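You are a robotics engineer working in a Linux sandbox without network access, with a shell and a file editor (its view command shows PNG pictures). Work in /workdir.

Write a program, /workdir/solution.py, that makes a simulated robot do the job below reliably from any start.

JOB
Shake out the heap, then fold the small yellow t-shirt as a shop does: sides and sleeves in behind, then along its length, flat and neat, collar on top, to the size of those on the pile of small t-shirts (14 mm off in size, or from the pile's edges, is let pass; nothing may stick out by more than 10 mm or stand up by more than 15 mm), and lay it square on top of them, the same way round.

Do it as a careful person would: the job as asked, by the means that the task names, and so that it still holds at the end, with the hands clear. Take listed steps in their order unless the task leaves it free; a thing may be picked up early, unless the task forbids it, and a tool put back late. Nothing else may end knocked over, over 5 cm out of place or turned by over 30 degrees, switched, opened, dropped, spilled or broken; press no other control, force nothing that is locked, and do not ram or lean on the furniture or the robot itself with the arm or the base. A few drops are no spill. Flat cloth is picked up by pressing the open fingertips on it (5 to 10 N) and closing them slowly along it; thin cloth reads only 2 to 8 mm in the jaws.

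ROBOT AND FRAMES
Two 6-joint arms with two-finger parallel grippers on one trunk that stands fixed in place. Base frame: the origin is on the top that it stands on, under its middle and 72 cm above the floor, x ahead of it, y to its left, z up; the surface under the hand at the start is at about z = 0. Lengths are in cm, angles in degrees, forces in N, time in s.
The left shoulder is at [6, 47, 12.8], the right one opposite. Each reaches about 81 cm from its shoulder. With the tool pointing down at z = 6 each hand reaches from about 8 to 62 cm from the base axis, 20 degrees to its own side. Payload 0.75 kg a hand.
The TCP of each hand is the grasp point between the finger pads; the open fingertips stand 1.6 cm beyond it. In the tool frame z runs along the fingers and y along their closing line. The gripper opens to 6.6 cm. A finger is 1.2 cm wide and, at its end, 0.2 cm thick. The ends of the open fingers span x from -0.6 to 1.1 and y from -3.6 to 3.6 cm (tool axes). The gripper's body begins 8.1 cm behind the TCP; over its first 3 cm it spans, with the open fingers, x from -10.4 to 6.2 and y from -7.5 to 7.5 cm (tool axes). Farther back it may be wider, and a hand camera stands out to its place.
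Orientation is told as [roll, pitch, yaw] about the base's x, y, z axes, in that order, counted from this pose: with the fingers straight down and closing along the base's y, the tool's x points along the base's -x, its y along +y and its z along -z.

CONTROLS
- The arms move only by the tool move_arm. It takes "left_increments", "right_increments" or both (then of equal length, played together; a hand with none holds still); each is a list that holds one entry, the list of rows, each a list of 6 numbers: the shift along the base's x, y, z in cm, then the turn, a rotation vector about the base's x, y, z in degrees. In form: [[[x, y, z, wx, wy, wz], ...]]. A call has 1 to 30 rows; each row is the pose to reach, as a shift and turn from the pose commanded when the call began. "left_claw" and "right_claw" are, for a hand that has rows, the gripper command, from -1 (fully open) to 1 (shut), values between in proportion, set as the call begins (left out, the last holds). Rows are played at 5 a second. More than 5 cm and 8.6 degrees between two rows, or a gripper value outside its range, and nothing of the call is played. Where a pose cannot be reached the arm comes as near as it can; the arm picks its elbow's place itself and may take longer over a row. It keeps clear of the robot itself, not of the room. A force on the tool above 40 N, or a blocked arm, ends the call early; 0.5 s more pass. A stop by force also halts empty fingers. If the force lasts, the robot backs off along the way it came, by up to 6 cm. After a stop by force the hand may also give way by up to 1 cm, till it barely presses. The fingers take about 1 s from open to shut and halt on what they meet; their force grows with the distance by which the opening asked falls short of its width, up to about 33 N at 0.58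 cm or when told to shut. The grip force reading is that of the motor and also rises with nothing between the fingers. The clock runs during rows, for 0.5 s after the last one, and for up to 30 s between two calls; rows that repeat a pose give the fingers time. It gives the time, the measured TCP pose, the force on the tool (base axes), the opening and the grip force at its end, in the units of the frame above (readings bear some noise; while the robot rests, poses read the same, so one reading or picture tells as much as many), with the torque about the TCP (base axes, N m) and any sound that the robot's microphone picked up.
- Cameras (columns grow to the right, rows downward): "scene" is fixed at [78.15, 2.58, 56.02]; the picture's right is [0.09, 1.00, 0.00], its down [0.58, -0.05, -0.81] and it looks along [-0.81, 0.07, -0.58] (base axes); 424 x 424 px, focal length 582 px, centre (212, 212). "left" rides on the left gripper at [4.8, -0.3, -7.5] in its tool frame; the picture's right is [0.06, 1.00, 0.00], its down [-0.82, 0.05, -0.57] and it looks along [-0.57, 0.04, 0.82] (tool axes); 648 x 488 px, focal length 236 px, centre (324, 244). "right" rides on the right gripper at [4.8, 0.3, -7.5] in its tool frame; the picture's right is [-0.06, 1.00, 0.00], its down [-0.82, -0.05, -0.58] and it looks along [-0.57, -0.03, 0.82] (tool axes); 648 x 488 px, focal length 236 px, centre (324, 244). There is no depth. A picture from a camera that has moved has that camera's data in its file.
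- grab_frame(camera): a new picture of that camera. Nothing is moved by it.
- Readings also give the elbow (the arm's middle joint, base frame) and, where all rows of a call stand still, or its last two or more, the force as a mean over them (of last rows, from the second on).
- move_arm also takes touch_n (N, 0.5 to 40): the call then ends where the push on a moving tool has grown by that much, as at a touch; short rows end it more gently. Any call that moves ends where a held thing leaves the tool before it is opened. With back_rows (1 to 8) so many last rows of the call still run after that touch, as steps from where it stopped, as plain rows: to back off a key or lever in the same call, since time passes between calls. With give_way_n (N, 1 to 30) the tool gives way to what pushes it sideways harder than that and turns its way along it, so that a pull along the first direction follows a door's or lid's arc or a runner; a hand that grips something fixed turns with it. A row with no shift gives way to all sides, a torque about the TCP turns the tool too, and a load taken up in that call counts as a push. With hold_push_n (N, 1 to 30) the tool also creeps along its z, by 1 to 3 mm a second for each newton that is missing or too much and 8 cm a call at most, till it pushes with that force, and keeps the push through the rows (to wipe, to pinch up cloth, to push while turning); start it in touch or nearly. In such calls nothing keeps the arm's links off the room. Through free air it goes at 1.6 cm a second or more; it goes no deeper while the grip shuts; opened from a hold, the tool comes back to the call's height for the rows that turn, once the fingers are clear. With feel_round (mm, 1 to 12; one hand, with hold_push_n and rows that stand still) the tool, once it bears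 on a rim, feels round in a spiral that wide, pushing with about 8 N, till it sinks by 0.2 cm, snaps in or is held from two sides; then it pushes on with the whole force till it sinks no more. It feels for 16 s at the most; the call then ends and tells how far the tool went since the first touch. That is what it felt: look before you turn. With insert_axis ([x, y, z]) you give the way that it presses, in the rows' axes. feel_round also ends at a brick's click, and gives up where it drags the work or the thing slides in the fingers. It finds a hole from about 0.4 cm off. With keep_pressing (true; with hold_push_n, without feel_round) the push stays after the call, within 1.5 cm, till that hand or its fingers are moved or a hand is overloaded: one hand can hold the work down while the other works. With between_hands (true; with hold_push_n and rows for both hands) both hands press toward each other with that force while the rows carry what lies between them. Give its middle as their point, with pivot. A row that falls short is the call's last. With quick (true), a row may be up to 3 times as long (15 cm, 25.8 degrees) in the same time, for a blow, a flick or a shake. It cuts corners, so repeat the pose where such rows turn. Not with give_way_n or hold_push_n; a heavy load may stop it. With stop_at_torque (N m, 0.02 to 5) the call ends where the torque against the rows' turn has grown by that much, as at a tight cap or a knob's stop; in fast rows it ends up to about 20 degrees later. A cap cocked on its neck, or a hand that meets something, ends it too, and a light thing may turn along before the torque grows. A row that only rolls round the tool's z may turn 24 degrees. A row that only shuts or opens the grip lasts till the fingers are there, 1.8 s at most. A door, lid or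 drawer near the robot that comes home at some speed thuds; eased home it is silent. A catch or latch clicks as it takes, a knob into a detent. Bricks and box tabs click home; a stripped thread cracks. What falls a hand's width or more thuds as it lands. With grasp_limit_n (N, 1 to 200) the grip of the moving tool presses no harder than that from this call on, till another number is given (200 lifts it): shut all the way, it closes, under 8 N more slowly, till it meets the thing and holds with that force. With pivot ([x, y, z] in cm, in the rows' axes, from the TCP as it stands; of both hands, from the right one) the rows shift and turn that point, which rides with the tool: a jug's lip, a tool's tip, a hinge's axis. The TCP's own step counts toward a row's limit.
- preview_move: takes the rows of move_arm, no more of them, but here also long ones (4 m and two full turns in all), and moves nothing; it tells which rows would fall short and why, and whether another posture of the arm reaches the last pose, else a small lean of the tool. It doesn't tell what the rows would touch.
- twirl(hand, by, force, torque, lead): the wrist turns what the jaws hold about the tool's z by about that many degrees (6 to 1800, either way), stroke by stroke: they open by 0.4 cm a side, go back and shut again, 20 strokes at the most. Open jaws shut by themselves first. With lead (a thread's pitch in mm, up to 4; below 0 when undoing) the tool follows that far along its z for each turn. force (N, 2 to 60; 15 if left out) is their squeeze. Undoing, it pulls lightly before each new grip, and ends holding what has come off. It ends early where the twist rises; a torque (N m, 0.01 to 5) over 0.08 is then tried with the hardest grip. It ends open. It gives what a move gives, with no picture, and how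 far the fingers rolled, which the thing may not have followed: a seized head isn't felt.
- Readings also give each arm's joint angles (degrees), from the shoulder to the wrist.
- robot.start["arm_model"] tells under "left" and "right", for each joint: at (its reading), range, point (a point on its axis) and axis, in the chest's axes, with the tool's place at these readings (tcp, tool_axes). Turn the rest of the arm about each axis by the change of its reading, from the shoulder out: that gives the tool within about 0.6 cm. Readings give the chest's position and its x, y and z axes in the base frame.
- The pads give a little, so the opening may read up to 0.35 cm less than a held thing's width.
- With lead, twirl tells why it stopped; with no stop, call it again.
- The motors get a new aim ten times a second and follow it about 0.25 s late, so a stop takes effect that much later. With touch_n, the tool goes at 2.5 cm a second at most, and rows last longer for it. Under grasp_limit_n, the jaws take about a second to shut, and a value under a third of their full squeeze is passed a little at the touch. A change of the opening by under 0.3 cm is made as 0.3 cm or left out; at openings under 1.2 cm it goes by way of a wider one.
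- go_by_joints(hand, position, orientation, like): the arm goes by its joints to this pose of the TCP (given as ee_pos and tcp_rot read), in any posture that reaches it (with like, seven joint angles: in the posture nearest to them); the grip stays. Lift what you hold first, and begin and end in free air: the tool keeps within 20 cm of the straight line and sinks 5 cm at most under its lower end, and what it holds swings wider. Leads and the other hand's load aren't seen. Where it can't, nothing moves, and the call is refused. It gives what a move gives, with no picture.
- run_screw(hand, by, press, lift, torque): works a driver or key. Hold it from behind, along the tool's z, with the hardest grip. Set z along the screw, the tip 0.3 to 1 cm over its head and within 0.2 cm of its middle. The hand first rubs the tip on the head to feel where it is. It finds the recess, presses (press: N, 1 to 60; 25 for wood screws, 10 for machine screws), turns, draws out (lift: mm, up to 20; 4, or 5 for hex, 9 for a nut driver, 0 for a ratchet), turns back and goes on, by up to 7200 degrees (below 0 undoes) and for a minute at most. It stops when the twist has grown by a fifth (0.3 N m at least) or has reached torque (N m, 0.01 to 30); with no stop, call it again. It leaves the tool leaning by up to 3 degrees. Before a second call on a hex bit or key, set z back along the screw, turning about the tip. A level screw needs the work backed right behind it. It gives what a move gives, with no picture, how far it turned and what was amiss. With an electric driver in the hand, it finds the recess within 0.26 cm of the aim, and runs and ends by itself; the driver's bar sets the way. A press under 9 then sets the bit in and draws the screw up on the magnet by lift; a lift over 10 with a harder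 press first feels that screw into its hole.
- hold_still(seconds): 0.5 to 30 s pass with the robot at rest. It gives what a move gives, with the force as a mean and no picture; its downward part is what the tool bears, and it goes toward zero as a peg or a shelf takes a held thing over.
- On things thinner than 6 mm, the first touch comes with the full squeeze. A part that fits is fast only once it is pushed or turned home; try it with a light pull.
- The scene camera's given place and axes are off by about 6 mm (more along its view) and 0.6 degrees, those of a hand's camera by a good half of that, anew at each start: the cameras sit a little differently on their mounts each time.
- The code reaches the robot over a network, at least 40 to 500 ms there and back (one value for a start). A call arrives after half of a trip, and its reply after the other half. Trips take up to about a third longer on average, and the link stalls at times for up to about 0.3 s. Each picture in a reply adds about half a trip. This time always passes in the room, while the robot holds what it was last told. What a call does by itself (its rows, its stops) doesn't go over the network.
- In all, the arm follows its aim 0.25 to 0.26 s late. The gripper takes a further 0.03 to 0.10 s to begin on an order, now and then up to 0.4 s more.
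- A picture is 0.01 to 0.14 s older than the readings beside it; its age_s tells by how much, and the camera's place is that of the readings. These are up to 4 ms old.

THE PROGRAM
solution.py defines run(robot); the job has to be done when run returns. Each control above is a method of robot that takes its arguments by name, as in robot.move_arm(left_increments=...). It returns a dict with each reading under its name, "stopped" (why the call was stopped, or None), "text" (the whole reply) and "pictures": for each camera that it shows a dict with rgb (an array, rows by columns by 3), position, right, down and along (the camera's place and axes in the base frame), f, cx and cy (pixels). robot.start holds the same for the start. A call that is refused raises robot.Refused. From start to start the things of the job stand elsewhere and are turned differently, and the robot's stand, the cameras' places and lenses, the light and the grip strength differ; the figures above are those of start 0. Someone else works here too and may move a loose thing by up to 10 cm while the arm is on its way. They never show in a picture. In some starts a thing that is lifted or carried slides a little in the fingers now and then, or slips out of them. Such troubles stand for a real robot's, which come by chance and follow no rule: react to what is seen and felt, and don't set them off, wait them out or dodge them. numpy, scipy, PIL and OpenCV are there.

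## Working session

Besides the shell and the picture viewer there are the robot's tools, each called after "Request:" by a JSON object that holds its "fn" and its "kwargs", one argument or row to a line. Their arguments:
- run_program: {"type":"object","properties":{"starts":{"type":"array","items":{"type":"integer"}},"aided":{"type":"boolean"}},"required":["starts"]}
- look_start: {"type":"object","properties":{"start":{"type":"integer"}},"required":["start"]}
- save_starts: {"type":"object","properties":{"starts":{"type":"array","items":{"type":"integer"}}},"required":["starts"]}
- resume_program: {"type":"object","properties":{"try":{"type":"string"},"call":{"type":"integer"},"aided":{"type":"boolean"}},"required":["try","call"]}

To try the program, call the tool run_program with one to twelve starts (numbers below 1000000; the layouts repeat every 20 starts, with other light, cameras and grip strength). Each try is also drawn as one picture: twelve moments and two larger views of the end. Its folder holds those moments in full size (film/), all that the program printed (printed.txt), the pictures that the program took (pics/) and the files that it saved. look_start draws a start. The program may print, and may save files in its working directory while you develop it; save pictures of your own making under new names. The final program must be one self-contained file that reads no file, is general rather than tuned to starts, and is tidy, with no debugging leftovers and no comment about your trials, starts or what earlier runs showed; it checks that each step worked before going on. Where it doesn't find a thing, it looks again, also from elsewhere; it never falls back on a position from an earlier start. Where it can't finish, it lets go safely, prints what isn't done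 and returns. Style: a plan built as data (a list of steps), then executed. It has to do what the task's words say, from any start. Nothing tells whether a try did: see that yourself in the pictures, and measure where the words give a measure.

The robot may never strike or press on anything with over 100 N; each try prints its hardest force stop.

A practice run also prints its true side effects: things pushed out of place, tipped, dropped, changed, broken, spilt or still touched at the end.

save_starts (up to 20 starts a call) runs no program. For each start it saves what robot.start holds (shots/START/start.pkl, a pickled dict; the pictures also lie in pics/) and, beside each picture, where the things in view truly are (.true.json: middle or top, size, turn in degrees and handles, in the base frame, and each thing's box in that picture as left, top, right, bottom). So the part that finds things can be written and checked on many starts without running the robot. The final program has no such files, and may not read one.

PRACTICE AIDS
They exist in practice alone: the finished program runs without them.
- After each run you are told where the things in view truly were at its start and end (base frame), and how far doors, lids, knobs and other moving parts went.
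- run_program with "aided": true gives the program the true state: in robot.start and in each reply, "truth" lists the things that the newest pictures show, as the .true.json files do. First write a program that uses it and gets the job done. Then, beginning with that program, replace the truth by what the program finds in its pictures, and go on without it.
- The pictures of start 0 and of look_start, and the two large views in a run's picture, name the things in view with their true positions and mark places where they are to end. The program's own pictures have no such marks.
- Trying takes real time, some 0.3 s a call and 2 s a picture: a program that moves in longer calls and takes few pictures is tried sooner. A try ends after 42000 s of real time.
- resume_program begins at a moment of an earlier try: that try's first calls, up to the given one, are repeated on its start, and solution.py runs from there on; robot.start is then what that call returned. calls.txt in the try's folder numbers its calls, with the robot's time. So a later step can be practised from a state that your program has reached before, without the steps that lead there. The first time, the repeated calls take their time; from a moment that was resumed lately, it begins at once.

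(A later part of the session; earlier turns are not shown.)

```bash
cd /workdir; for s in 41 42 43 44 45 48; do echo == $s; grep '>>' runs/012_start$s/trace.txt | grep -v -E '>> (aim|cal|stretch)' | cut -c1-230; done
```

```text
== 41
  >> variant (3.2, 6.4)
  >> pile [ 27.8 -41.8] -16 [([27.6, -42.1], -17), ([27.8, -42.4], -18)]
  >> state 0.19 0.25 False None 234
  >> did (ends) 36
  >> state 0.49 0.81 False None 4
  >> facing True [30.  6.  0.] 90
  >> did hem
  >> state 0.7 0.94 True True 11
  >> folded -1 10.0
  >> edges [46.5  6.1  0. ] 10 0.96 0.77 [[-7.4, -9.8, -8.1, -7.5, -7.5], [15.4, 17.4, 17.4, 13.2, 12.9]] 2.7
  >> folded 1 10.6
  >> edges [45.7  8.3  0. ] 15 0.99 0.76 [[-8.1, -11.2, -9.5, -8.2, -7.8], [7.9, 8.0, 8.0, 8.3, 8.5]] 2.6
  >> setback fold the  the shirt does not lie flat with its sides in
  >> state 0.32 0.57 False None 11
  >> did (ends) 36
  >> state 0.37 0.6 False None 278
  >> did (ends) 36
  >> state 0.39 0.65 False None 83
  >> did (ends) 36
  >> state 0.46 0.64 False None 143
  >> did (ends) 36
  >> state 0.51 0.69 False None 352
  >> facing False [30.  6.  0.] 90
  >> did swap
  >> state 0.33 0.58 False None 95
  >> did hem
  >> state 0.66 0.93 True True 18
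  >> folded -1 11.5
  >> edges [45.7  6.8  0. ] 15 0.92 0.78 [[-7.4, -7.3, -7.3, -7.7, -7.7], [15.6, 15.4, 13.3, 13.0, 13.1]] 3.4
  >> folded 1 9.5
  >> edges [45.5  8.3  0. ] 18 0.98 0.79 [[-7.6, -7.7, -7.9, -8.2, -8.2], [8.0, 8.1, 8.2, 8.5, 8.8]] 2.9
  >> pile [ 27.9 -41.8] -16 [([27.6, -42.1], -17), ([27.8, -42.4], -18)]
  >> push right [ 29. -19.] 19 risk 0.38
  >> pile [ 28.  -19.8] 23 [([27.9, -20.1], 23), ([28.3, -20.2], 22)]
  >> pinched [0.7, 0.81] [19, -27]
  >> laid [([0.5, 0.1, 0.0], 0.59), ([0.1, -0.1, 1.0], 0.78)]
  >> folded length
  >> box 18.1 15.9 out 2.1 stick 1.0 rel [0.3 1.1] -1 ext [[-9.3, 10.3], [-7.7, 9.5]] top 7.4
  >> pile [ 28.2 -19.8] 22 [([27.9, -20.1], 23), ([28.3, -20.2], 22)]
  >> push right [ 27.9 -41.8] -16 risk 0.43
  >> pile [ 28.4 -41.5] -16 [([28.0, -41.5], -15), ([28.3, -41.7], -16)]
  >> box 17.7 15.9 out 2.0 stick 1.0 rel [0.3 1.2] 0 ext [[-8.9, 10.1], [-7.7, 9.7]] top 7.4
== 42
  >> variant (2.4, 6.4)
  >> pile [ 33.4 -41. ] 15 [([33.8, -41.1], 15), ([34.1, -41.3], 13)]
  >> state 0.17 0.25 False None 182
  >> did (ends) 36
  >> state 0.48 0.77 False None 5
  >> facing True [30.  6.  0.] 90
  >> did hem
  >> state 0.7 0.94 True True 12
  >> folded -1 11.1
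  >> edges [45.9  6.3  0. ] 12 0.96 0.81 [[-7.3, -7.3, -7.4, -7.7, -7.8], [16.5, 17.3, 16.8, 13.0, 13.0]] 2.9
  >> folded 1 10.5
  >> edges [45.3  7.6  0. ] 14 0.99 0.79 [[-7.8, -7.9, -7.9, -7.9, -8.0], [8.4, 8.2, 8.3, 8.5, 8.9]] 2.8
  >> pile [ 33.4 -40.9] 14 [([33.8, -41.1], 15), ([34.1, -41.3], 13)]
  >> push right [ 29. -19.] 19 risk 0.23
  >> pile [ 27.8 -20.1] 23 [([28.2, -20.2], 24), ([28.4, -20.0], 24)]
  >> pinched [0.6, 0.78] [-19, 0]
  >> laid [([0.8, -0.1, 0.3], 0.52), ([-0.0, -0.4, 0.9], 0.7)]
  >> folded length
  >> box 11.5 18.1 out 7.0 stick 1.7 rel [0.  4.5] -25 ext [[-6.5, 8.6], [-5.7, 15.9]] top 10.4
  >> pile [ 26.3 -16.3] 63 [([28.2, -20.2], 24), ([28.4, -20.0], 24)]
  >> push right [ 33.4 -40.9] 14 risk 0.97
  >> pile [ 34.8 -34.7] 58 [([37.8, -38.7], 9), ([37.7, -38.8], 7)]
  >> push right [ 33.4 -40.9] 14 risk 1.8
  >> pile [ 35.7 -41.5] 27 [([35.4, -45.8], -17), ([35.5, -45.5], -16)]
  >> box 14.8 15.6 out 8.2 stick 3.9 rel [-0.1  4.1] -33 ext [[-9.9, 9.6], [-2.9, 17.1]] top 10.2
== 43
  >> variant (3.9, 6.4)
  >> pile [ 28.4 -32.3] -8 [([28.0, -32.2], -7), ([28.3, -32.5], -9)]
  >> state 0.18 0.25 False None 108
  >> did (ends) 36
  >> state 0.51 0.66 False None -1
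  >> facing False [30.  6.  0.] 90
  >> did swap
  >> state 0.35 0.63 False None 8
  >> did hem
  >> state 0.51 0.82 False None 5
  >> facing True [30.  6.  0.] 90
  >> did hem
  >> state 0.7 0.9 True True 11
  >> folded -1 9.7
  >> edges [46.2  6.4  0. ] 12 0.95 0.83 [[-7.2, -7.4, -7.3, -7.5, -7.7], [15.9, 17.3, 16.4, 13.1, 12.9]] 3.1
  >> folded 1 10.5
  >> edges [45.9  8.4  0. ] 16 0.98 0.71 [[-8.1, -7.9, -7.8, -7.9, -8.0], [8.1, 8.5, 8.9, 9.3, 10.0]] 2.5
  >> pile [ 28.4 -32.3] -8 [([28.0, -32.2], -7), ([28.3, -32.5], -9)]
  >> push right [ 30. -18.] 17 risk 0.49
  >> pile [ 27.9 -19.4] 21 [([27.6, -19.4], 22), ([27.9, -19.6], 21)]
  >> pinched [0.37, 0.72] [-19, -19]
  >> laid [([0.7, -0.3, 1.1], 0.34), ([0.1, 0.1, 1.3], 0.69)]
  >> folded length
  >> box 14.9 15.3 out 4.2 stick 0.6 rel [-0.3  3.8] 15 ext [[-7.8, 7.9], [-5.7, 13.1]] top 10.7
  >> pile [ 28.1 -19.3] 20 [([27.5, -19.4], 22), ([27.9, -19.6], 21)]
  >> push right [ 28.4 -32.3] -8 risk 0.53
  >> pile [ 28.6 -30.9] -12 [([28.0, -30.9], -12), ([28.3, -31.1], -14)]
  >> box 14.9 15.4 out 4.4 stick 0.6 rel [-0.4  4.1] 15 ext [[-8.0, 8.0], [-5.6, 13.3]] top 10.5
== 44
  >> variant (1.5, 6.4)
  >> pile [ 28.1 -47.4] 6 [([27.2, -47.7], 6), ([27.5, -47.9], 5)]
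  >> state 0.19 0.25 False None 342
  >> did (ends) 36
  >> state 0.55 0.68 False None 0
  >> facing False [30.  6.  0.] 90
  >> did swap
  >> state 0.29 0.53 False None 98
  >> did hem
  >> state 0.63 0.84 False None 19
  >> facing True [30.  6.  0.] 90
  >> did hem
  >> state 0.68 0.92 True True 12
  >> folded -1 10.7
  >> edges [46.1  6.9  0. ] 13 0.99 0.85 [[-7.4, -7.6, -7.7, -8.1, -8.3], [17.3, 20.5, 17.8, 13.3, 13.2]] 2.3
  >> folded 1 11.5
  >> edges [45.6  8.4  0. ] 16 0.98 0.76 [[-7.8, -7.9, -7.7, -7.7, -7.7], [8.0, 8.2, 8.5, 9.2, 9.8]] 2.4
  >> pile [ 28.1 -47.4] 7 [([27.2, -47.7], 6), ([27.5, -47.9], 5)]
  >> push right [ 30. -17.] 12 risk 0.55
  >> pile [ 24.1 -18.6] 14 [([23.4, -18.9], 14), ([23.8, -19.0], 13)]
  >> push right [ 29. -18.] 19 risk 0.4
  >> pile [ 28.1 -17.1] 21 [([27.5, -17.4], 20), ([27.7, -17.6], 19)]
  >> pinched [0.78, 0.66] [19, -19]
  >> laid [([0.5, -0.1, 0.7], 0.74), ([0.1, -0.3, 1.0], 0.66)]
  >> folded length
  >> box 17.4 16.0 out 1.4 stick 0.8 rel [0.4 1.5] 0 ext [[-9.0, 9.5], [-7.1, 9.8]] top 8.2
  >> pile [ 28.3 -16.7] 23 [([27.4, -17.4], 20), ([27.7, -17.6], 19)]
  >> push right [ 28.1 -47.4] 7 risk 0.66
  >> pile [ 28.9 -46.6] 14 [([28.3, -47.1], 9), ([28.9, -46.7], 2)]
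  >> box 17.4 15.9 out 1.3 stick 0.8 rel [0.3 1.6] -1 ext [[-9.2, 9.5], [-6.9, 9.7]] top 8.1
== 45
  >> variant (3.9, 6.4)
  >> pile [ 29.3 -28.7] 33 [([28.9, -29.0], 32), ([29.3, -29.1], 31)]
  >> state 0.18 0.26 False None 181
  >> did (ends) 36
  >> state 0.48 0.83 False None 3
  >> facing True [30.  6.  0.] 90
  >> did hem
  >> state 0.66 0.93 True True 12
  >> folded -1 10.2
  >> edges [46.5  5.7  0. ] 10 0.97 0.76 [[-7.3, -7.6, -7.5, -7.5, -7.8], [16.3, 17.2, 17.0, 13.7, 13.5]] 3.0
  >> folded 1 10.4
  >> edges [45.8  7.8  0. ] 15 0.99 0.77 [[-8.3, -8.7, -8.0, -7.8, -7.7], [8.0, 8.2, 8.2, 8.5, 9.0]] 2.5
  >> pile [ 29.3 -28.7] 33 [([28.9, -29.0], 32), ([29.3, -29.1], 31)]
  >> push right [ 27. -19.] 28 risk 0.73
  >> pile [ 24.8 -20.8] 33 [([24.4, -21.0], 32), ([24.8, -21.0], 31)]
  >> push right [ 29. -18.] 23 risk 0.49
  >> setback slide the stopped in row 6 (right hand): the force on the tool passed its limit at 40 N (the readings are from after the stop); the commanded pose is now the measured one
  >> pile [ 25.1 -20.5] 33 [([24.8, -20.8], 33), ([24.8, -21.0], 31)]
  >> push right [ 29. -18.] 23 risk 0.54
  >> pile [ 28.2 -18.5] 28 [([27.9, -18.8], 27), ([28.0, -19.0], 25)]
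  >> pinched [0.4, 0.7] [-19, -19]
  >> laid [([0.5, -0.1, 0.9], 0.35), ([0.0, -0.3, 1.4], 0.62)]
  >> folded length
  >> box 15.0 16.5 out 4.7 stick 0.5 rel [-0.3  4. ] 8 ext [[-7.6, 7.6], [-5.2, 13.6]] top 9.2
  >> pile [ 28.  -18.2] 32 [([27.9, -18.8], 27), ([28.0, -19.0], 25)]
  >> push right [ 29.3 -28.7] 33 risk 1.09
  >> pile [ 31.6 -25.7] 25 [([31.3, -26.0], 26), ([31.4, -26.0], 25)]
  >> push right [ 28.3 -28.7] 33 risk 0.59
  >> pile [ 27.5 -27.7] 25 [([27.3, -27.8], 26), ([27.3, -27.9], 24)]
  >> box 14.3 17.3 out 5.5 stick 2.3 rel [-0.4  3.9] 4 ext [[-7.7, 7.2], [-5.6, 14.4]] top 9.2
== 48
  >> variant (3.2, 4.4)
  >> pile [ 30.7 -40.5] 13 [([30.1, -40.9], 12), ([30.5, -41.1], 11)]
  >> state 0.18 0.26 False None 207
  >> did (ends) 36
  >> state 0.49 0.71 False None 6
  >> facing True [30.  6.  0.] 90
  >> did hem
  >> state 0.7 0.94 True True 9
  >> folded -1 9.5
  >> edges [46.5  6.6  0. ] 11 0.98 0.76 [[-7.2, -8.4, -7.7, -7.8, -7.9], [17.0, 17.7, 17.5, 13.7, 13.5]] 2.9
  >> setback fold the  the cloth is not in the fingers
  >> edges [46.3  7.1  0. ] 13 0.97 0.78 [[-7.4, -8.6, -7.8, -7.5, -7.9], [16.8, 17.5, 17.1, 13.4, 13.3]] 2.8
  >> folded 1 10.7
  >> edges [46.3  8.6  0. ] 15 1.0 0.8 [[-7.6, -9.3, -8.4, -7.9, -7.6], [7.9, 7.9, 8.1, 8.2, 8.7]] 2.9
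  >> pile [ 30.7 -40.5] 12 [([30.1, -40.9], 12), ([30.5, -41.1], 11)]
  >> push right [ 30. -17.] 12 risk 0.46
  >> pile [ 26.4 -18.3] 17 [([25.8, -18.8], 17), ([26.1, -18.7], 16)]
  >> push right [ 29. -18.] 22 risk 0.52
  >> pile [ 28.1 -17.6] 19 [([27.5, -18.1], 20), ([27.6, -18.0], 18)]
  >> pinched [0.41, 0.52] [-27, 0]
  >> setback fold the  stopped in row 14 (left hand): the held thing left the tool; the commanded pose is now the measured one
  >> setback fold the  the shirt is bunched up
  >> setback slide the the pile is not in sight
  >> setback slide the the pile is not in sight
  >> setback slide the the pile is not in sight
  >> setback slide the the pile is not in sight
  >> setback slide the the pile is not in sight
  >> setback slide the the pile is not in sight
```

```bash
cd /workdir; for s in 49 50 53 54 58 40; do echo == $s; grep '>>' runs/012_start$s/trace.txt | grep -v -E '>> (aim|cal|stretch|pile)' | cut -c1-200; done
```

```text
== 49
  >> variant (3.9, 5.2)
  >> state 0.18 0.26 False None 190
  >> did (ends) 36
  >> state 0.5 0.74 False None 6
  >> facing True [30.  6.  0.] 90
  >> did hem
  >> state 0.72 0.94 True True 12
  >> folded -1 11.4
  >> edges [45.8  6.5  0. ] 13 0.95 0.81 [[-7.3, -7.3, -7.4, -7.7, -8.1], [15.7, 17.1, 16.7, 13.1, 13.0]] 2.8
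  >> folded 1 10.3
  >> edges [45.4  8.   0. ] 16 0.98 0.82 [[-7.8, -7.7, -7.8, -7.6, -7.6], [8.4, 8.1, 8.1, 8.6, 9.2]] 2.9
  >> push right [ 31. -17.] 8 risk 1.41
  >> push right [ 30. -17.] 13 risk 0.69
  >> pinched [0.43, 0.61] [28, -27]
  >> setback fold the  the way is blocked
  >> setback fold the  the shirt is bunched up
  >> push right [ 31.3 -25. ] -37 risk 1.52
  >> state 0.22 0.28 False None 351
  >> setback shake the the cloth is not in the fingers
  >> state 0.24 0.31 False None 7
  >> did (ends) 36
  >> state 0.47 0.57 False None 63
  >> facing True [30.  6.  0.] 90
  >> did hem
  >> state 0.42 0.76 False None 10
  >> did (ends) 36
  >> state 0.25 0.44 False None 133
  >> did (ends) 36
  >> state 0.22 0.31 False None 274
  >> did (ends) 36
  >> state 0.2 0.29 False None 71
  >> did (ends) 36
  >> state 0.22 0.34 False None 92
  >> did (ends) 36
  >> state 0.3 0.47 False None 61
  >> did (ends) 36
  >> state 0.35 0.41 False None 39
  >> did (ends) 32.1
  >> state 0.64 0.88 True False 91
  >> setback shake the the shirt will not lie flat
  >> state 0.64 0.88 True False 91
  >> setback shake the the shirt will not lie flat
  >> state 0.64 0.88 True False 91
  >> setback shake the the shirt will not lie flat
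  >> state 0.64 0.88 True False 91
  >> setback shake the the shirt will not lie flat
  >> state 0.64 0.88 True False 91
  >> setback shake the the shirt will not lie flat
== 50
  >> variant (2.4, 5.2)
  >> state 0.18 0.25 False None 273
  >> did (ends) 36
  >> state 0.44 0.75 False None 5
  >> facing True [30.  6.  0.] 90
  >> did hem
  >> state 0.66 0.93 True True 13
  >> folded -1 9.7
  >> edges [46.5  5.8  0. ] 11 0.94 0.76 [[-7.2, -7.4, -7.6, -8.0, -8.0], [15.0, 16.1, 16.1, 13.3, 13.2]] 2.9
  >> folded 1 9.5
  >> edges [46.2  7.8  0. ] 15 0.99 0.83 [[-7.3, -7.6, -7.6, -7.8, -8.0], [7.8, 8.0, 8.2, 8.7, 9.1]] 2.3
  >> push right [ 29. -18.] 26 risk 0.33
  >> pinched [0.7, 0.66] [19, -27]
  >> laid [([1.4, 0.4, 0.4], 0.62), ([0.1, -0.2, 1.2], 0.62)]
  >> folded length
  >> box 17.9 16.4 out 1.9 stick 0.9 rel [0.2 0.9] -1 ext [[-9.4, 10.0], [-7.7, 9.4]] top 7.6
  >> push right [ 35.5 -32.9] 36 risk 0.19
  >> box 17.1 16.6 out 1.2 stick 0.7 rel [0.1 1.3] -2 ext [[-9.2, 9.3], [-7.3, 9.8]] top 7.6
== 53
  >> variant (3.2, 5.4)
  >> state 0.18 0.25 False None 69
  >> did (ends) 36
  >> state 0.52 0.71 False None 353
  >> setback shake the stopped in row 4 (left hand): the held thing left the tool; the commanded pose is now the measured one
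  >> state 0.33 0.6 False None 352
  >> did (ends) 36
  >> state 0.45 0.7 False None 356
  >> facing False [30.  6.  0.] 90
  >> did swap
  >> state 0.33 0.61 False None 74
  >> did hem
  >> state 0.42 0.74 False None 348
  >> did (ends) 36
  >> state 0.64 0.81 True True 279
  >> did hem
  >> state 0.4 0.73 False None 26
  >> did (ends) 36
  >> state 0.51 0.83 False None 2
  >> facing True [30.  6.  0.] 90
  >> did hem
  >> state 0.71 0.95 True True 15
  >> folded -1 11.5
  >> edges [45.6  4.8  0. ] 9 0.97 0.82 [[-7.3, -7.3, -7.3, -8.0, -8.0], [16.3, 17.9, 17.6, 13.2, 13.1]] 2.5
  >> folded 1 11.1
  >> edges [45.3  7.1  0. ] 14 0.98 0.83 [[-7.3, -7.4, -7.6, -7.7, -7.7], [7.8, 7.9, 8.2, 8.9, 9.7]] 3.4
  >> push right [ 29. -19.] 19 risk 0.45
  >> pinched [0.64, 0.64] [28, -19]
  >> laid [([0.1, -0.1, 0.7], 0.56), ([-0.1, -0.0, 0.2], 0.6)]
  >> folded length
  >> box 17.2 16.2 out 1.1 stick 1.0 rel [0.2 0.9] 1 ext [[-9.3, 9.0], [-7.8, 9.4]] top 7.4
  >> push right [ 35.8 -42.2] -6 risk 0.29
  >> box 17.0 16.2 out 1.3 stick 1.1 rel [-0.   1.1] 2 ext [[-9.4, 8.7], [-7.6, 9.9]] top 7.4
== 54
  >> variant (2.6, 6.4)
  >> state 0.18 0.25 False None 121
  >> did (ends) 36
  >> state 0.51 0.65 False None -4
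  >> setback shake the stopped in row 4 (left hand): the held thing left the tool; the commanded pose is now the measured one
  >> state 0.28 0.48 False None 227
  >> did (ends) 36
  >> state 0.47 0.68 False None 1
  >> facing False [30.  6.  0.] 90
  >> did swap
  >> state 0.24 0.54 False None 72
  >> did hem
  >> state 0.6 0.87 False None 6
  >> did (ends) 36
  >> state 0.44 0.61 False None 145
  >> did (ends) 36
  >> state 0.5 0.71 False None -2
  >> facing True [30.  6.  0.] 90
  >> did hem
  >> state 0.75 0.95 True True 13
  >> folded -1 11.5
  >> edges [45.1  6.3  0. ] 13 0.96 0.8 [[-7.6, -7.6, -7.6, -7.3, -7.5], [15.1, 17.1, 17.2, 12.9, 12.7]] 2.8
  >> folded 1 10.4
  >> edges [44.7  7.7  0. ] 15 0.99 0.8 [[-8.1, -8.1, -8.1, -7.8, -7.6], [8.2, 8.1, 8.2, 8.2, 8.8]] 2.5
  >> push right [ 29. -18.] 22 risk 0.06
  >> pinched [0.68, 0.76] [19, -27]
  >> laid [([0.8, -0.0, 0.9], 0.68), ([0.0, -0.1, 1.1], 0.65)]
  >> folded length
  >> box 17.8 15.8 out 1.8 stick 1.2 rel [-0.2  0.6] 0 ext [[-9.6, 9.9], [-7.9, 9.0]] top 7.9
  >> push right [ 36.5 -41.6] 17 risk 0.11
  >> box 17.7 15.7 out 1.4 stick 0.8 rel [-0.   0.8] 0 ext [[-9.4, 9.6], [-7.6, 9.1]] top 7.9
== 58
  >> variant (3.2, 5.4)
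  >> state 0.18 0.26 False None 185
  >> did (ends) 36
  >> state 0.45 0.75 False None 5
  >> facing True [30.  6.  0.] 90
  >> did hem
  >> state 0.67 0.95 True True 12
  >> folded -1 10.9
  >> edges [46.3  6.8  0. ] 12 0.95 0.8 [[-7.6, -7.4, -7.3, -7.5, -7.8], [14.7, 16.6, 16.6, 13.0, 12.8]] 2.6
  >> folded 1 9.8
  >> edges [45.9  8.5  0. ] 14 0.99 0.75 [[-7.7, -7.8, -7.9, -8.2, -8.4], [8.3, 8.8, 8.4, 8.8, 9.1]] 2.6
  >> push right [ 29. -18.] 20 risk 0.48
  >> pinched [0.78, 0.6] [19, -27]
  >> laid [([0.7, 0.5, 0.5], 0.48), ([-0.1, -0.1, 1.2], 0.56)]
  >> folded length
  >> box 18.3 16.3 out 1.6 stick 0.6 rel [-0.3  1.2] 0 ext [[-9.7, 9.2], [-7.6, 9.5]] top 7.3
  >> push right [ 34.5 -32.4] 0 risk 0.37
  >> box 18.0 15.6 out 1.3 stick 0.6 rel [0.1 1.3] 1 ext [[-9.2, 9.5], [-7.1, 9.5]] top 7.3
== 40
  >> variant (3.2, 6.4)
  >> state 0.17 0.25 False None 316
  >> did (ends) 36
  >> state 0.51 0.66 False None -1
  >> facing False [30.  6.  0.] 90
  >> did swap
  >> state 0.34 0.55 False None 94
  >> did hem
  >> state 0.47 0.83 False None 0
  >> did (ends) 36
  >> state 0.54 0.85 False None 351
  >> facing True [30.  6.  0.] 90
  >> did hem
  >> state 0.65 0.93 True True 10
  >> setback fold one  stopped in row 5 (left hand): the held thing left the tool; the commanded pose is now the measured one
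  >> edges [45.3  7.8  0. ] 9 0.84 0.49 [[-14.3, -16.5, -14.4, -9.8, -8.1], [15.2, 15.7, 15.0, 12.7, 12.4]] 3.2
  >> folded -1 10.1
  >> edges [45.6  7.5  0. ] 15 0.93 0.74 [[-8.0, -6.9, -7.0, -7.5, -7.9], [15.6, 16.3, 15.4, 12.7, 12.7]] 3.1
  >> folded 1 9.5
  >> edges [45.3  8.8  0. ] 16 0.99 0.75 [[-8.1, -8.1, -7.8, -8.2, -8.6], [8.3, 8.2, 8.2, 8.7, 9.4]] 3.1
  >> push right [ 30. -16.] 14 risk 0.8
  >> pinched [0.43, 0.63] [-19, 28]
  >> setback fold the  the way is blocked
  >> setback fold the  the shirt is bunched up
  >> push right [ 30.  -26.9] -21 risk 0.94
  >> state 0.21 0.26 False None 150
  >> setback shake the the shirt is no longer where it was seen
  >> state 0.21 0.34 False None 77
  >> setback shake the stopped in row 3 (left hand): the held thing left the tool; the commanded pose is now the measured one
  >> state 0.24 0.31 False None 53
  >> did (ends) 36
  >> state 0.36 0.55 False None 303
  >> did (ends) 36
  >> state 0.21 0.42 False None 231
  >> did (ends) 36
  >> state 0.24 0.34 False None 246
  >> did (ends) 36
  >> state 0.23 0.35 False None 249
  >> did (ends) 36
  >> state 0.24 0.33 False None 180
  >> setback shake the the shirt will not lie flat
  >> state 0.24 0.33 False None 180
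  >> setback shake the the shirt will not lie flat
  >> state 0.24 0.33 False None 180
  >> setback shake the the shirt will not lie flat
```

```bash
cd /workdir; cat dev/fin.py; OMP_NUM_THREADS=1 python dev/mk.py 012 2>&1 | tail -3; OMP_NUM_THREADS=1 python dev/fin.py 012 4 41 44 50 53 54 58
```

```text
"""close views of the package on the pile, cropped round it, with the pile's true outline"""
from show import *
import sys,os
ims=[];labs=[]
for n in sys.argv[3:]:
    log=load(f'{sys.argv[1]}_start{n}'); err=errors_of(log); P=None; k=0
    for e in log:
        for t in (e.get('reply') or {}).get('truth') or []:
            if 'white' in t['name']: P=Box(at(t['centre'],4),t['yaw']+90,16.3,17.8)
        if e['what']=='grab_frame' and os.environ.get('W','measure') in e['who'] and k<int(sys.argv[2]):
            v=view_of(e,err); k+=1; im=np.ascontiguousarray(v.rgb[...,::-1]); c=v.pixels(P.centre); r=v.focal*15/norm(v.place-P.centre); S=440/(2*r)
            A=np.array([[S,0,220-S*c[0]],[0,S,220-S*c[1]]]); im=cv2.warpAffine(im,A,(440,440),flags=cv2.INTER_CUBIC)
            q=v.pixels(P.frame.point(np.array([(1,1),(1,-1),(-1,-1),(-1,1)])*(8.15,8.9)))*S+A[:,2]
            cv2.polylines(im,[np.int32(q)],True,(255,0,0),1); ims.append(im); labs.append(f'{n}#{v.n}')
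    while k<int(sys.argv[2]): ims.append(np.zeros((440,440,3),np.uint8)); labs.append(''); k+=1
mont(ims,'/workdir/view/a.jpg',4,440,labs)
012_start53 36 [(158, 'fetch_pile/slide_pile/go', 'folded white', np.float64(24.1)), (190, 'return_pile/slide_pile/go', 'folded white', np.float64(23.7))]
012_start54 34 [(144, 'fetch_pile/slide_pile/go', 'folded white', np.float64(24.3)), (177, 'return_pile/slide_pile/go', 'folded white', np.float64(23.1))]
012_start58 21 [(70, 'fetch_pile/slide_pile/go', 'folded white', np.float64(14.7)), (102, 'return_pile/slide_pile/go', 'folded white', np.float64(14.5))]
```

View /workdir/view/a.jpg

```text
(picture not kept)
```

```bash
cd /workdir; cat dev/rec.py; cat dev/show.py; cat dev/hang.py dev/raw.py
```

```text
"""Development only: wraps the robot and records every call."""
import time, pickle, json, numpy as np, os, traceback
class Rec:
    def __init__(s,robot,limit=600):
        s.limit=limit
        s._r=robot; s.start=robot.start; s.Refused=robot.Refused; s.t0=time.time(); s.n=0; s.f=open('trace.txt','w'); s.p=open('log.pk','wb'); s.last=robot.start
        s.things={}; s._truth(robot.start); s.dump(dict(what='start',reply=robot.start))
    def dump(s,e): pickle.dump(e,s.p); s.p.flush()
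    def _truth(s,r):
        for t in r.get('truth') or []: s.things[t['name']]=t
    @property
    def shirt(s): return s.things.get('small yellow t-shirt')
    def say(s,*a): print('  >>',*a,file=s.f,flush=True); s.dump(dict(what='say',text=' '.join(map(str,a)),n=s.n))
    def __getattr__(s,name):
        def call(**k):
            if time.time()-s.t0>60*(s.limit-12*('hold_push_n' in k)): raise TimeoutError
            r=getattr(s._r,name)(**k); s.n+=1; s._truth(r)
            if 'left_ee_pos' in r: s.last=r
            who='/'.join(f.name for f in traceback.extract_stack()[:-1] if f.name not in('<module>','run','play','move','main','call','<lambda>','_run_code','_run_module_as_main'))
            s.dump(dict(what=name,n=s.n,who=who,args=k,reply=r,last={a:b for a,b in s.last.items() if a!='pictures'}))
            o={a:b for a,b in k.items() if 'incr' not in a}
            print(f"#{s.n} {who} {o} t={r.get('t')} real={time.time()-s.t0:.0f}",file=s.f)
            if 'left_ee_pos' in r:
                for h in ('left','right'):
                    if h+'_increments' in k: print('     ',h,len(k[h+'_increments'][0]),r[h+'_ee_pos'],r[h+'_tcp_rot'],'F',r[h+'_ft_force'],'gap',r[h+'_finger_gap'],r[h+'_grasp_force'],file=s.f)
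                extra=r['text'].split('chest axes')[1].split('\n')[1:]
                if extra or r['stopped']: print('      !!',r['stopped'],extra,file=s.f)
                t=s.shirt
                if t: print('      shirt',t['own_corners'],t['neck'],t['lies_open'],t['top_z'],file=s.f)
            s.f.flush()
            return r
        return call
def start_number():
    import re
    m=re.search(r'start(\d+)',os.getcwd()); return int(m.group(1)) if m else 0
def load(run):
    out=[]
    with open(f'/workdir/runs/{run}/log.pk','rb') as f:
        while True:
            try: out.append(pickle.load(f))
            except EOFError: return out
from core import *; from rec import load; from mont import mont
import ast, sys
def rd(last,h):
    a=Arms.__new__(Arms); a.state=last; return a.reading(h) if h in HANDS else None
def errors_of(log):
    t=[e['text'] for e in log if e['what']=='say' and e['text'].startswith('cal')]
    return {'table':{c:View('scene',p).table_colour for c,p in log[0]['reply']['pictures'].items()},**{k:np.array(v) for k,v in ast.literal_eval(t[-1][t[-1].rindex('{'):]).items()}}
def view_of(e,err):
    c,p=next(iter(e['reply']['pictures'].items())); v=View(c,p,rd(e['last'],c),e['last'].get(c+'_finger_gap'),err['table'][c]); v.correct(err[c]); v.n=e['n']; v.who=e['who']
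    v.truth=next((t for t in e['reply'].get('truth') or [] if 'yellow' in t['name']),None); return v
def looks(log,who=''): return [e for e in log if e['what']=='grab_frame' and who in e['who']]
def top(v,c=(32,4),half=28,s=7,z=0.3):
    X,Y=np.meshgrid(c[0]+half-np.arange(2*half*s)/s,c[1]+half-np.arange(2*half*s)/s,indexing='ij')
    im=np.ascontiguousarray(v.sample(v.rgb[...,::-1],np.stack([X,Y,0*X+z],-1)).astype(np.uint8))
    px=lambda p:(int(round((c[1]+half-p[1])*s)),int(round((c[0]+half-p[0])*s)))
    if getattr(v,'truth',None):
        for p,col in zip(v.truth['own_corners']+[v.truth['neck']],[(0,0,255),(255,0,0),(0,160,0),(255,0,255),(0,0,0)]): cv2.circle(im,px(v.spots(v.pixels(np.array(p)),z)),2,col,-1)
    return im,px
def draw(C,M=None,c=(32,4),half=28,s=7,ends=True):
    ims=[top(v,c,half,s,C.z) for v in C.views[-2:]]; px=ims[0][1]
    X,Y=np.meshgrid(c[0]+half-np.arange(2*half*s)/s,c[1]+half-np.arange(2*half*s)/s,indexing='ij'); G=np.stack([X,Y,0*X+C.z],-1)
    W=[v.sample(v.open_pixels(),G)*1e6/(1+norm(G-v.place))+1e-9 for v in C.views[-2:]]
    im=np.ascontiguousarray(np.where((W[0]>=W[-1])[...,None],ims[0][0],ims[-1][0]))
    if M is not None:
        for p,w in zip(M.frame.point(M.PLACES)[::2],M.support[::2]): cv2.circle(im,px(p),1,(0,255,0) if w>.6 else (0,0,255),-1)
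    if ends:
        for e in C.loose_ends():
            cv2.line(im,px(e.point),px(e.point+2*e.inward),(255,0,0),1); cv2.putText(im,f'{e.worth*10:.0f}',px(e.point-2*e.inward),0,.4,(255,255,255),1)
    return im
def surveys(log,who='survey'):
    err=errors_of(log); L=looks(log,who); out=[]
    for e in L:
        if out and out[-1][-1].n==e['n']-1: out[-1].append(view_of(e,err))
        else: out.append([view_of(e,err)])
    return out
if __name__=='__main__':
    who,cam,cols=sys.argv[1],sys.argv[2],int(sys.argv[3]); ims=[];labs=[]
    for run in sys.argv[4:]:
        log=load(run); err=errors_of(log)
        for e in looks(log,who):
            if cam not in e['args']['camera']: continue
            v=view_of(e,err); ims.append(top(v)[0]); labs.append(f"{run[9:]} #{v.n}")
    mont(ims,'/workdir/view/a.jpg',cols,min(392,1900//cols),labs)
import pickle,glob
def groups(pat):
    for f in sorted(glob.glob(f'/workdir/dev/set/{pat}*.pk')):
        for n,who,E,err,said in pickle.load(open(f,'rb')): yield f.split('/')[-1][:-3].replace('_start','.')[1:],n,who,E,err,said
def pile_of(e):
    t=e['things']['folded white t-shirt']; return Box(at(t['centre']),wrap(t['yaw']+90),16.3,17.8)
def crop(v,F,z,half=14,s=10,image=None):
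    a,d=np.meshgrid(half-np.arange(2*half*s)/s,-half+np.arange(2*half*s)/s); G=F.point(np.stack([a,d],-1))+z*UP
    return np.ascontiguousarray(np.clip(v.sample(v.rgb[...,::-1] if image is None else image,G),0,255).astype(np.uint8))
"""crop of scene + hand pictures while a strip hangs"""
from show import *
import sys
ims=[];labs=[]
for a in sys.argv[1:]:
    run,n=a.split(':'); log=load(run); err=errors_of(log)
    for e in looks(log):
        if e['n'] in map(int,n.split(',')):
            v=view_of(e,err); im=np.ascontiguousarray(v.rgb[...,::-1])
            if v.camera=='scene':
                P=(np.array(e['last']['left_ee_pos'])+e['last']['right_ee_pos'])/2; P[2]=P[2]*.55; c=v.pixels(P); r=v.focal*16/norm(v.place-P); S=440/(2*r)
                im=cv2.warpAffine(im,np.array([[S,0,220-S*c[0]],[0,S,220-S*c[1]]]),(440,440),flags=cv2.INTER_CUBIC)
            else: im=cv2.resize(im[:400,124:524],(440,440))
            ims.append(im); labs.append(f'{run[9:]}#{v.n}')
mont(ims,'/workdir/view/a.jpg',4,440,labs)
from show import *
import sys
ims=[];labs=[]
for a in sys.argv[3:]:
    run,ns=a.split(':'); log=load(run); want=set()
    for p in ns.split(','):
        q=list(map(int,p.split('-'))); want|=set(range(q[0],q[-1]+1))
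    for e in looks(log):
        if e['n'] in want: ims.append(next(iter(e['reply']['pictures'].values()))['rgb'][:,:,::-1]); labs.append(f"{run[9:]} #{e['n']} {e['args']['camera']} {e['who'][-20:]}")
ims=[i[:424,42:606] if i.shape[1]>500 else np.pad(i,((0,0),(70,70),(0,0))) for i in ims]
mont(ims,'/workdir/view/a.jpg',int(sys.argv[1]),int(sys.argv[2]),labs)
```

```bash
cd /workdir; cat src/d_cloth.py src/e_find.py
```

```text
# ---------------------------------------------------------------- the shirt as seen from above

# The shirt's pattern: how far each place is from the middle line, and how far down from the collar.
NAPE, NECK, SEAM, CUFF_TOP, CUFF_END = (0, 1.2), (4.4, 0), (11.2, 3.3), (20.0, 10.2), (16.2, 16.0)
ARMPIT, HEM_CORNER, HEM_MIDDLE = (12.4, 14.8), (12.7, 34.2), (0, 34.6)
HALF_PATTERN = np.array([NAPE, NECK, SEAM, CUFF_TOP, CUFF_END, ARMPIT, HEM_CORNER, HEM_MIDDLE], float)
PATTERN = np.r_[HALF_PATTERN, HALF_PATTERN[-2:0:-1] * [-1, 1]]
PACE = 0.5


class Frame(NamedTuple):
    """Where a shirt lies: the point between the collar's two tips, and the azimuth from hem to collar."""
    origin: np.ndarray
    up: float

    @property
    def axes(self):
        return np.array([heading(self.up + 90), -heading(self.up)])

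    def point(self, place, side=1):
        return self.origin + np.multiply(place, [side, 1]) @ self.axes

    def place(self, points):
        return (points - self.origin) @ self.axes.T


LEVEL = Frame(np.zeros(3), 0.0)


def paced(loop, smoothing):
    """Evenly spaced points along a closed line, running anticlockwise, and the outward normal at each."""
    loop = loop if cv2.contourArea(np.float32(loop[:, :2]), True) > 0 else loop[::-1]
    loop = np.r_[loop, loop[:1]]
    run = np.r_[0, np.cumsum(norm(np.diff(loop, axis=0)))]
    points = np.stack([np.interp(np.arange(0, run[-1], PACE), run, column) for column in loop.T], 1)
    ahead = gaussian_filter1d(points, smoothing, axis=0, order=1, mode="wrap")
    return points, np.cross(ahead, UP) / np.maximum(norm(ahead), 1e-6)[:, None]


class Patch:
    """A region of the map with its outline."""

    def __init__(self, mask, seen):
        self.mask = binary_fill_holes(largest(blur(mask, 0.8) > 0.5))
        self.seen = seen & ~grown(mask & ~grown(self.mask, 2), 2)
        self.area = self.mask.sum() * CELL ** 2
        self.depth = CELL * (distance_transform_edt(self.mask) - distance_transform_edt(~self.mask) + 0.5 - self.mask)
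        self.outline = self.normals = np.zeros((0, 3))
        if self.area > 4:
            cells = max(cv2.findContours(np.uint8(self.mask), cv2.RETR_EXTERNAL, cv2.CHAIN_APPROX_NONE)[0], key=len)
            loop = gaussian_filter1d(MAP[cells[:, 0, 1], cells[:, 0, 0]], 0.8, axis=0, mode="wrap")
            self.outline, self.normals = paced(loop, 1.2)
            self.outline += self.normals * CELL / 2
            self.centre = MAP[self.mask].mean(0)
        self.in_sight = on_map(shrunk(seen, 3), self.outline) > 0.5

    def corners(self):
        """The outline's convex corners, each with its inward direction and how sharp it is."""
        def bend(reach):
            back, ahead = (np.roll(self.outline, by, 0) - self.outline for by in (reach, -reach))
            return wrap(azimuth(ahead.T) - azimuth(-back.T)), back + ahead

        (fine, _), (coarse, inward) = bend(2), bend(5)
        sharpness = np.minimum(fine + 15, coarse) / 90
        peaks = (fine + coarse == maximum_filter1d(fine + coarse, 9, mode="wrap")) & (sharpness > 0.4)
        peaks &= minimum_filter1d(self.in_sight, 5, mode="wrap")
        return [Corner(self.outline[i], unit(inward[i]), min(sharpness[i], 1.0)) for i in np.flatnonzero(peaks)]


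class Corner(NamedTuple):
    point: np.ndarray
    inward: np.ndarray
    worth: float


def on_map(values, points):
    cells = (np.asarray(points)[..., :2] - MAP_ORIGIN) / CELL
    return map_coordinates(np.float32(values), cells.reshape(-1, 2).T, order=1, mode="nearest").reshape(cells.shape[:-1])


def seen_from(view, pixels, z, region=True):
    seen = view.sample(view.open_pixels(), MAP + z * UP) > 0.99
    return Patch(region & seen & (view.sample(pixels, MAP + z * UP) > 0.5), seen)


def common(patches):
    """What some view shows and no view rules out."""
    shown = np.any([patch.mask for patch in patches], 0)
    ruled_out = np.any([patch.seen & (patch.depth < -CELL) for patch in patches], 0)
    return Patch(shown & ~ruled_out, np.any([patch.seen for patch in patches], 0))


class Cloth:
    """The yellow shirt on the table, from several views."""

    def __init__(self, views, z=0.3, region=True):
        self.views, self.z = views, z
        self.sights = [seen_from(view, view.yellow, z, region) for view in views]
        self.patch = common(self.sights)

    def loose_ends(self):
        """Corners to take hold of. Those that lie flat show at one spot from all sides, and are worth more."""
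        found = [(view, corner) for view, sight in zip(self.views, self.sights) if sight.area > 4
                 for corner in sight.corners() if on_map(self.patch.depth, corner.point) > -0.8]
        ends = [corner._replace(worth=0.3 * corner.worth) for corner in self.patch.corners()]
        for view, corner in found:
            alike = [(v, c) for v, c in found if norm(c.point - corner.point) < 0.7 and c.inward @ corner.inward > 0.7]
            slants = [(v.place - corner.point) / v.place[2] for v, _ in alike]
            flat = min(max(norm(a - b) for a in slants for b in slants) / 0.6, 1)
            point, inward, worth = (np.mean(values, 0) for values in zip(*(c for _, c in alike)))
            ends.append(Corner(point, unit(inward), worth * (0.5 + 0.5 * flat)))
        kept = []
        for end in sorted(ends, key=lambda end: -end.worth):
            if all(norm(end.point - other.point) > 2.5 for other in kept):
                kept.append(end)
        return kept


class Match:
    """A pattern laid over a patch so that as much of their outlines as can be runs together."""

    def __init__(self, patch, frame, pattern=PATTERN):
        self.patch, self.frame = patch, frame
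        own_edge, own_normals = paced(LEVEL.point(pattern), 1.2)
        self.places = LEVEL.place(own_edge)
        outline, normals = patch.outline[patch.in_sight], patch.normals[patch.in_sight]
        tree = cKDTree(np.c_[outline, 2 * normals])
        for reach in (2.5, 2.0, 1.5, 1.5, 1.0, 1.0, 1.0, 1.0):
            rot = turn(self.frame.up * UP)
            edge = self.frame.origin + own_edge @ rot.T
            apart, nearest = tree.query(np.c_[edge, 2 * own_normals @ rot.T])
            self.support = np.exp(-0.5 * (apart / reach) ** 2)
            normal = normals[nearest]
            slopes = np.c_[normal[:, :2], np.cross(edge - self.frame.origin, normal)[:, 2]] * self.support[:, None]
            off = ((outline[nearest] - edge) * normal).sum(1) * self.support
            change = np.linalg.solve(slopes.T @ slopes + 0.1 * np.eye(3), slopes.T @ off)
            self.frame = Frame(self.frame.origin + at(change), self.frame.up + np.degrees(change[2]))
        cells = (self.frame.point(pattern)[:, :2] - MAP_ORIGIN) / CELL
        inside = cv2.fillPoly(np.zeros(patch.mask.shape, np.uint8), [np.int32(cells[:, ::-1].round())], 1) > 0
        self.filled = (inside & patch.mask).sum() / max(inside.sum(), 1)
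        self.spilt = (patch.mask & ~grown(inside, 4)).sum() / patch.mask.sum()
        self.score = self.support.mean() - 0.7 * self.spilt

    def near(self, place, side, radius):
        """How well the outline bears out the pattern round one of its places, from 0 to 1."""
        return self.support[norm(self.places - np.multiply(place, [side, 1])) < radius].mean()


def best_match(patch):
    """Tries the pattern in every direction, at the shift that most pieces of the outline vote for."""
    outline, normals = patch.outline[patch.in_sight], patch.normals[patch.in_sight]
    own_edge, own_normals = paced(LEVEL.point(PATTERN), 1.2)
    guesses = []
    for up in range(0, 360, 6):
        rot = turn(up * UP)
        ours, theirs = np.nonzero(normals @ (own_normals @ rot.T).T > 0.96)
        shifts = outline[ours] - (own_edge @ rot.T)[theirs] - patch.centre
        votes = blur(np.histogram2d(shifts[:, 0], shifts[:, 1], 80, [[-40, 40]] * 2)[0], 1.2)
        middles = np.indices(votes.shape).transpose(1, 2, 0) - 39.5 - 17 * heading(up)[:2]
        votes *= norm(middles) < 11
        best = np.unravel_index(votes.argmax(), votes.shape)
        guesses.append((votes[best], Frame(patch.centre + at(np.subtract(best, 39.5)), up)))
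    peaks = maximum_filter1d([votes for votes, _ in guesses], 3, mode="wrap")
    return max((Match(patch, frame) for (votes, frame), peak in zip(guesses, peaks) if votes == peak),
               key=lambda match: match.score)


class Box(NamedTuple):
    """A folded shirt: its middle, the azimuth of its collar, its width and its length."""
    centre: np.ndarray
    up: float
    width: float
    length: float

    @property
    def frame(self):
        return Frame(self.centre, self.up)

    def beyond(self, points):
        """How far points lie outside the nearest edge."""
        return (abs(self.frame.place(points)) - [self.width / 2, self.length / 2]).max(-1)


def fit_box(patch, up):
    def box(values):
        return Box(at(values), *values[2:])

    outline = patch.outline[patch.in_sight]
    facing = np.exp(4j * np.radians(azimuth(patch.normals[patch.in_sight].T) - up)).sum()
    up += np.degrees(np.angle(facing)) / 4
    guess = np.r_[patch.centre[:2], up, np.ptp(Frame(patch.centre, up).place(outline), axis=0) - 1]
    return box(least_squares(lambda values: box(values).beyond(outline), guess, loss="cauchy", f_scale=0.5).x)


# ---------------------------------------------------------------- the flowers and the pile

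FLOWERS_DOWN, FLOWERS_APART, FLOWERS_ON_PILE = 7.8, 4.35, 0.5
PILE_WIDTH, PILE_LENGTH, PILE_HEIGHT = 16.3, 17.8, 4.0


def sheet(across, down):
    """Places a map cell apart, between these bounds."""
    return np.stack(np.meshgrid(np.arange(*across, CELL), np.arange(*down, CELL)), -1)


def flowers(view, ground, grid):
    """The middles of the flowers that a view shows on cloth of one colour, as points of a grid."""
    count, labels, stats, _ = cv2.connectedComponentsWithStats(np.uint8(view.sample(view.petal, grid) > 0.5))
    ground = view.sample(ground, grid)
    blobs = [labels == k for k in range(1, count) if 0.5 < stats[k, cv2.CC_STAT_AREA] * CELL ** 2 < 16]
    return [grid[blob].mean(0) for blob in blobs if ground[grown(blob, 7) & ~grown(blob, 3)].mean() > 0.6]


def flowers_face_up(cloth, frame):
    return any(sum(norm(frame.place(spot) - (0, FLOWERS_DOWN)) < 7
                   for spot in flowers(view, view.yellow, MAP + cloth.z * UP)) >= 2 for view in cloth.views)


def front_faces_away(view, left, right):
    """Whether a shirt that hangs by its hem from these points has its front away from the robot; None if hidden."""
    along, middle = unit(left - right), (left + right) / 2
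    grid = middle + sheet((-12, 12), (14, 46)) @ [along, -UP]
    facing = unit(at(view.place - middle)) @ cross(along, UP)
    found = len(flowers(view, view.yellow, grid))
    if abs(facing) < 0.3 or found == 1:
        return None
    if found:
        return bool(facing > 0)
    yellow, wood = (view.sample(colour, grid[:, 28:-28]).mean(1) for colour in (view.yellow, view.wood))
    collar = np.argmax(wood > 0.6)
    return bool(facing < 0) if collar > 50 and yellow[:collar - 20].min() > 0.8 else None


def pile_in(view):
    """The pile, known by the row of flowers on its white top shirt and by the shade of that shirt's collar."""
    def collar_shade(frame):
        places = sheet((-6.5, 6.5), (-6.5, -1.5))
        light, ring = view.sample(view.light, frame.point(places)), norm((places - (0, -8)) / (5.2, 5.5))
        shade = np.median(light[ring > 1.05]) - np.median(light[(ring > 0.7) & (ring < 0.95)])
        return shade if view.sample(view.white, frame.point(places)).mean() > 0.9 else 0.03

    spots = flowers(view, view.white, MAP + (PILE_HEIGHT - 0.25) * UP)
    for first, middle, last in itertools.permutations(spots, 3):
        if abs(norm(last - first) - 2 * FLOWERS_APART) < 1.3 and norm((first + last) / 2 - middle) < 0.8:
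            row = max((Frame((first + middle + last) / 3, azimuth(last - first) + side) for side in (90, -90)),
                      key=collar_shade)
            return Box(at(row.point((-FLOWERS_ON_PILE, 0))), wrap(row.up), PILE_WIDTH, PILE_LENGTH)
    return None
```

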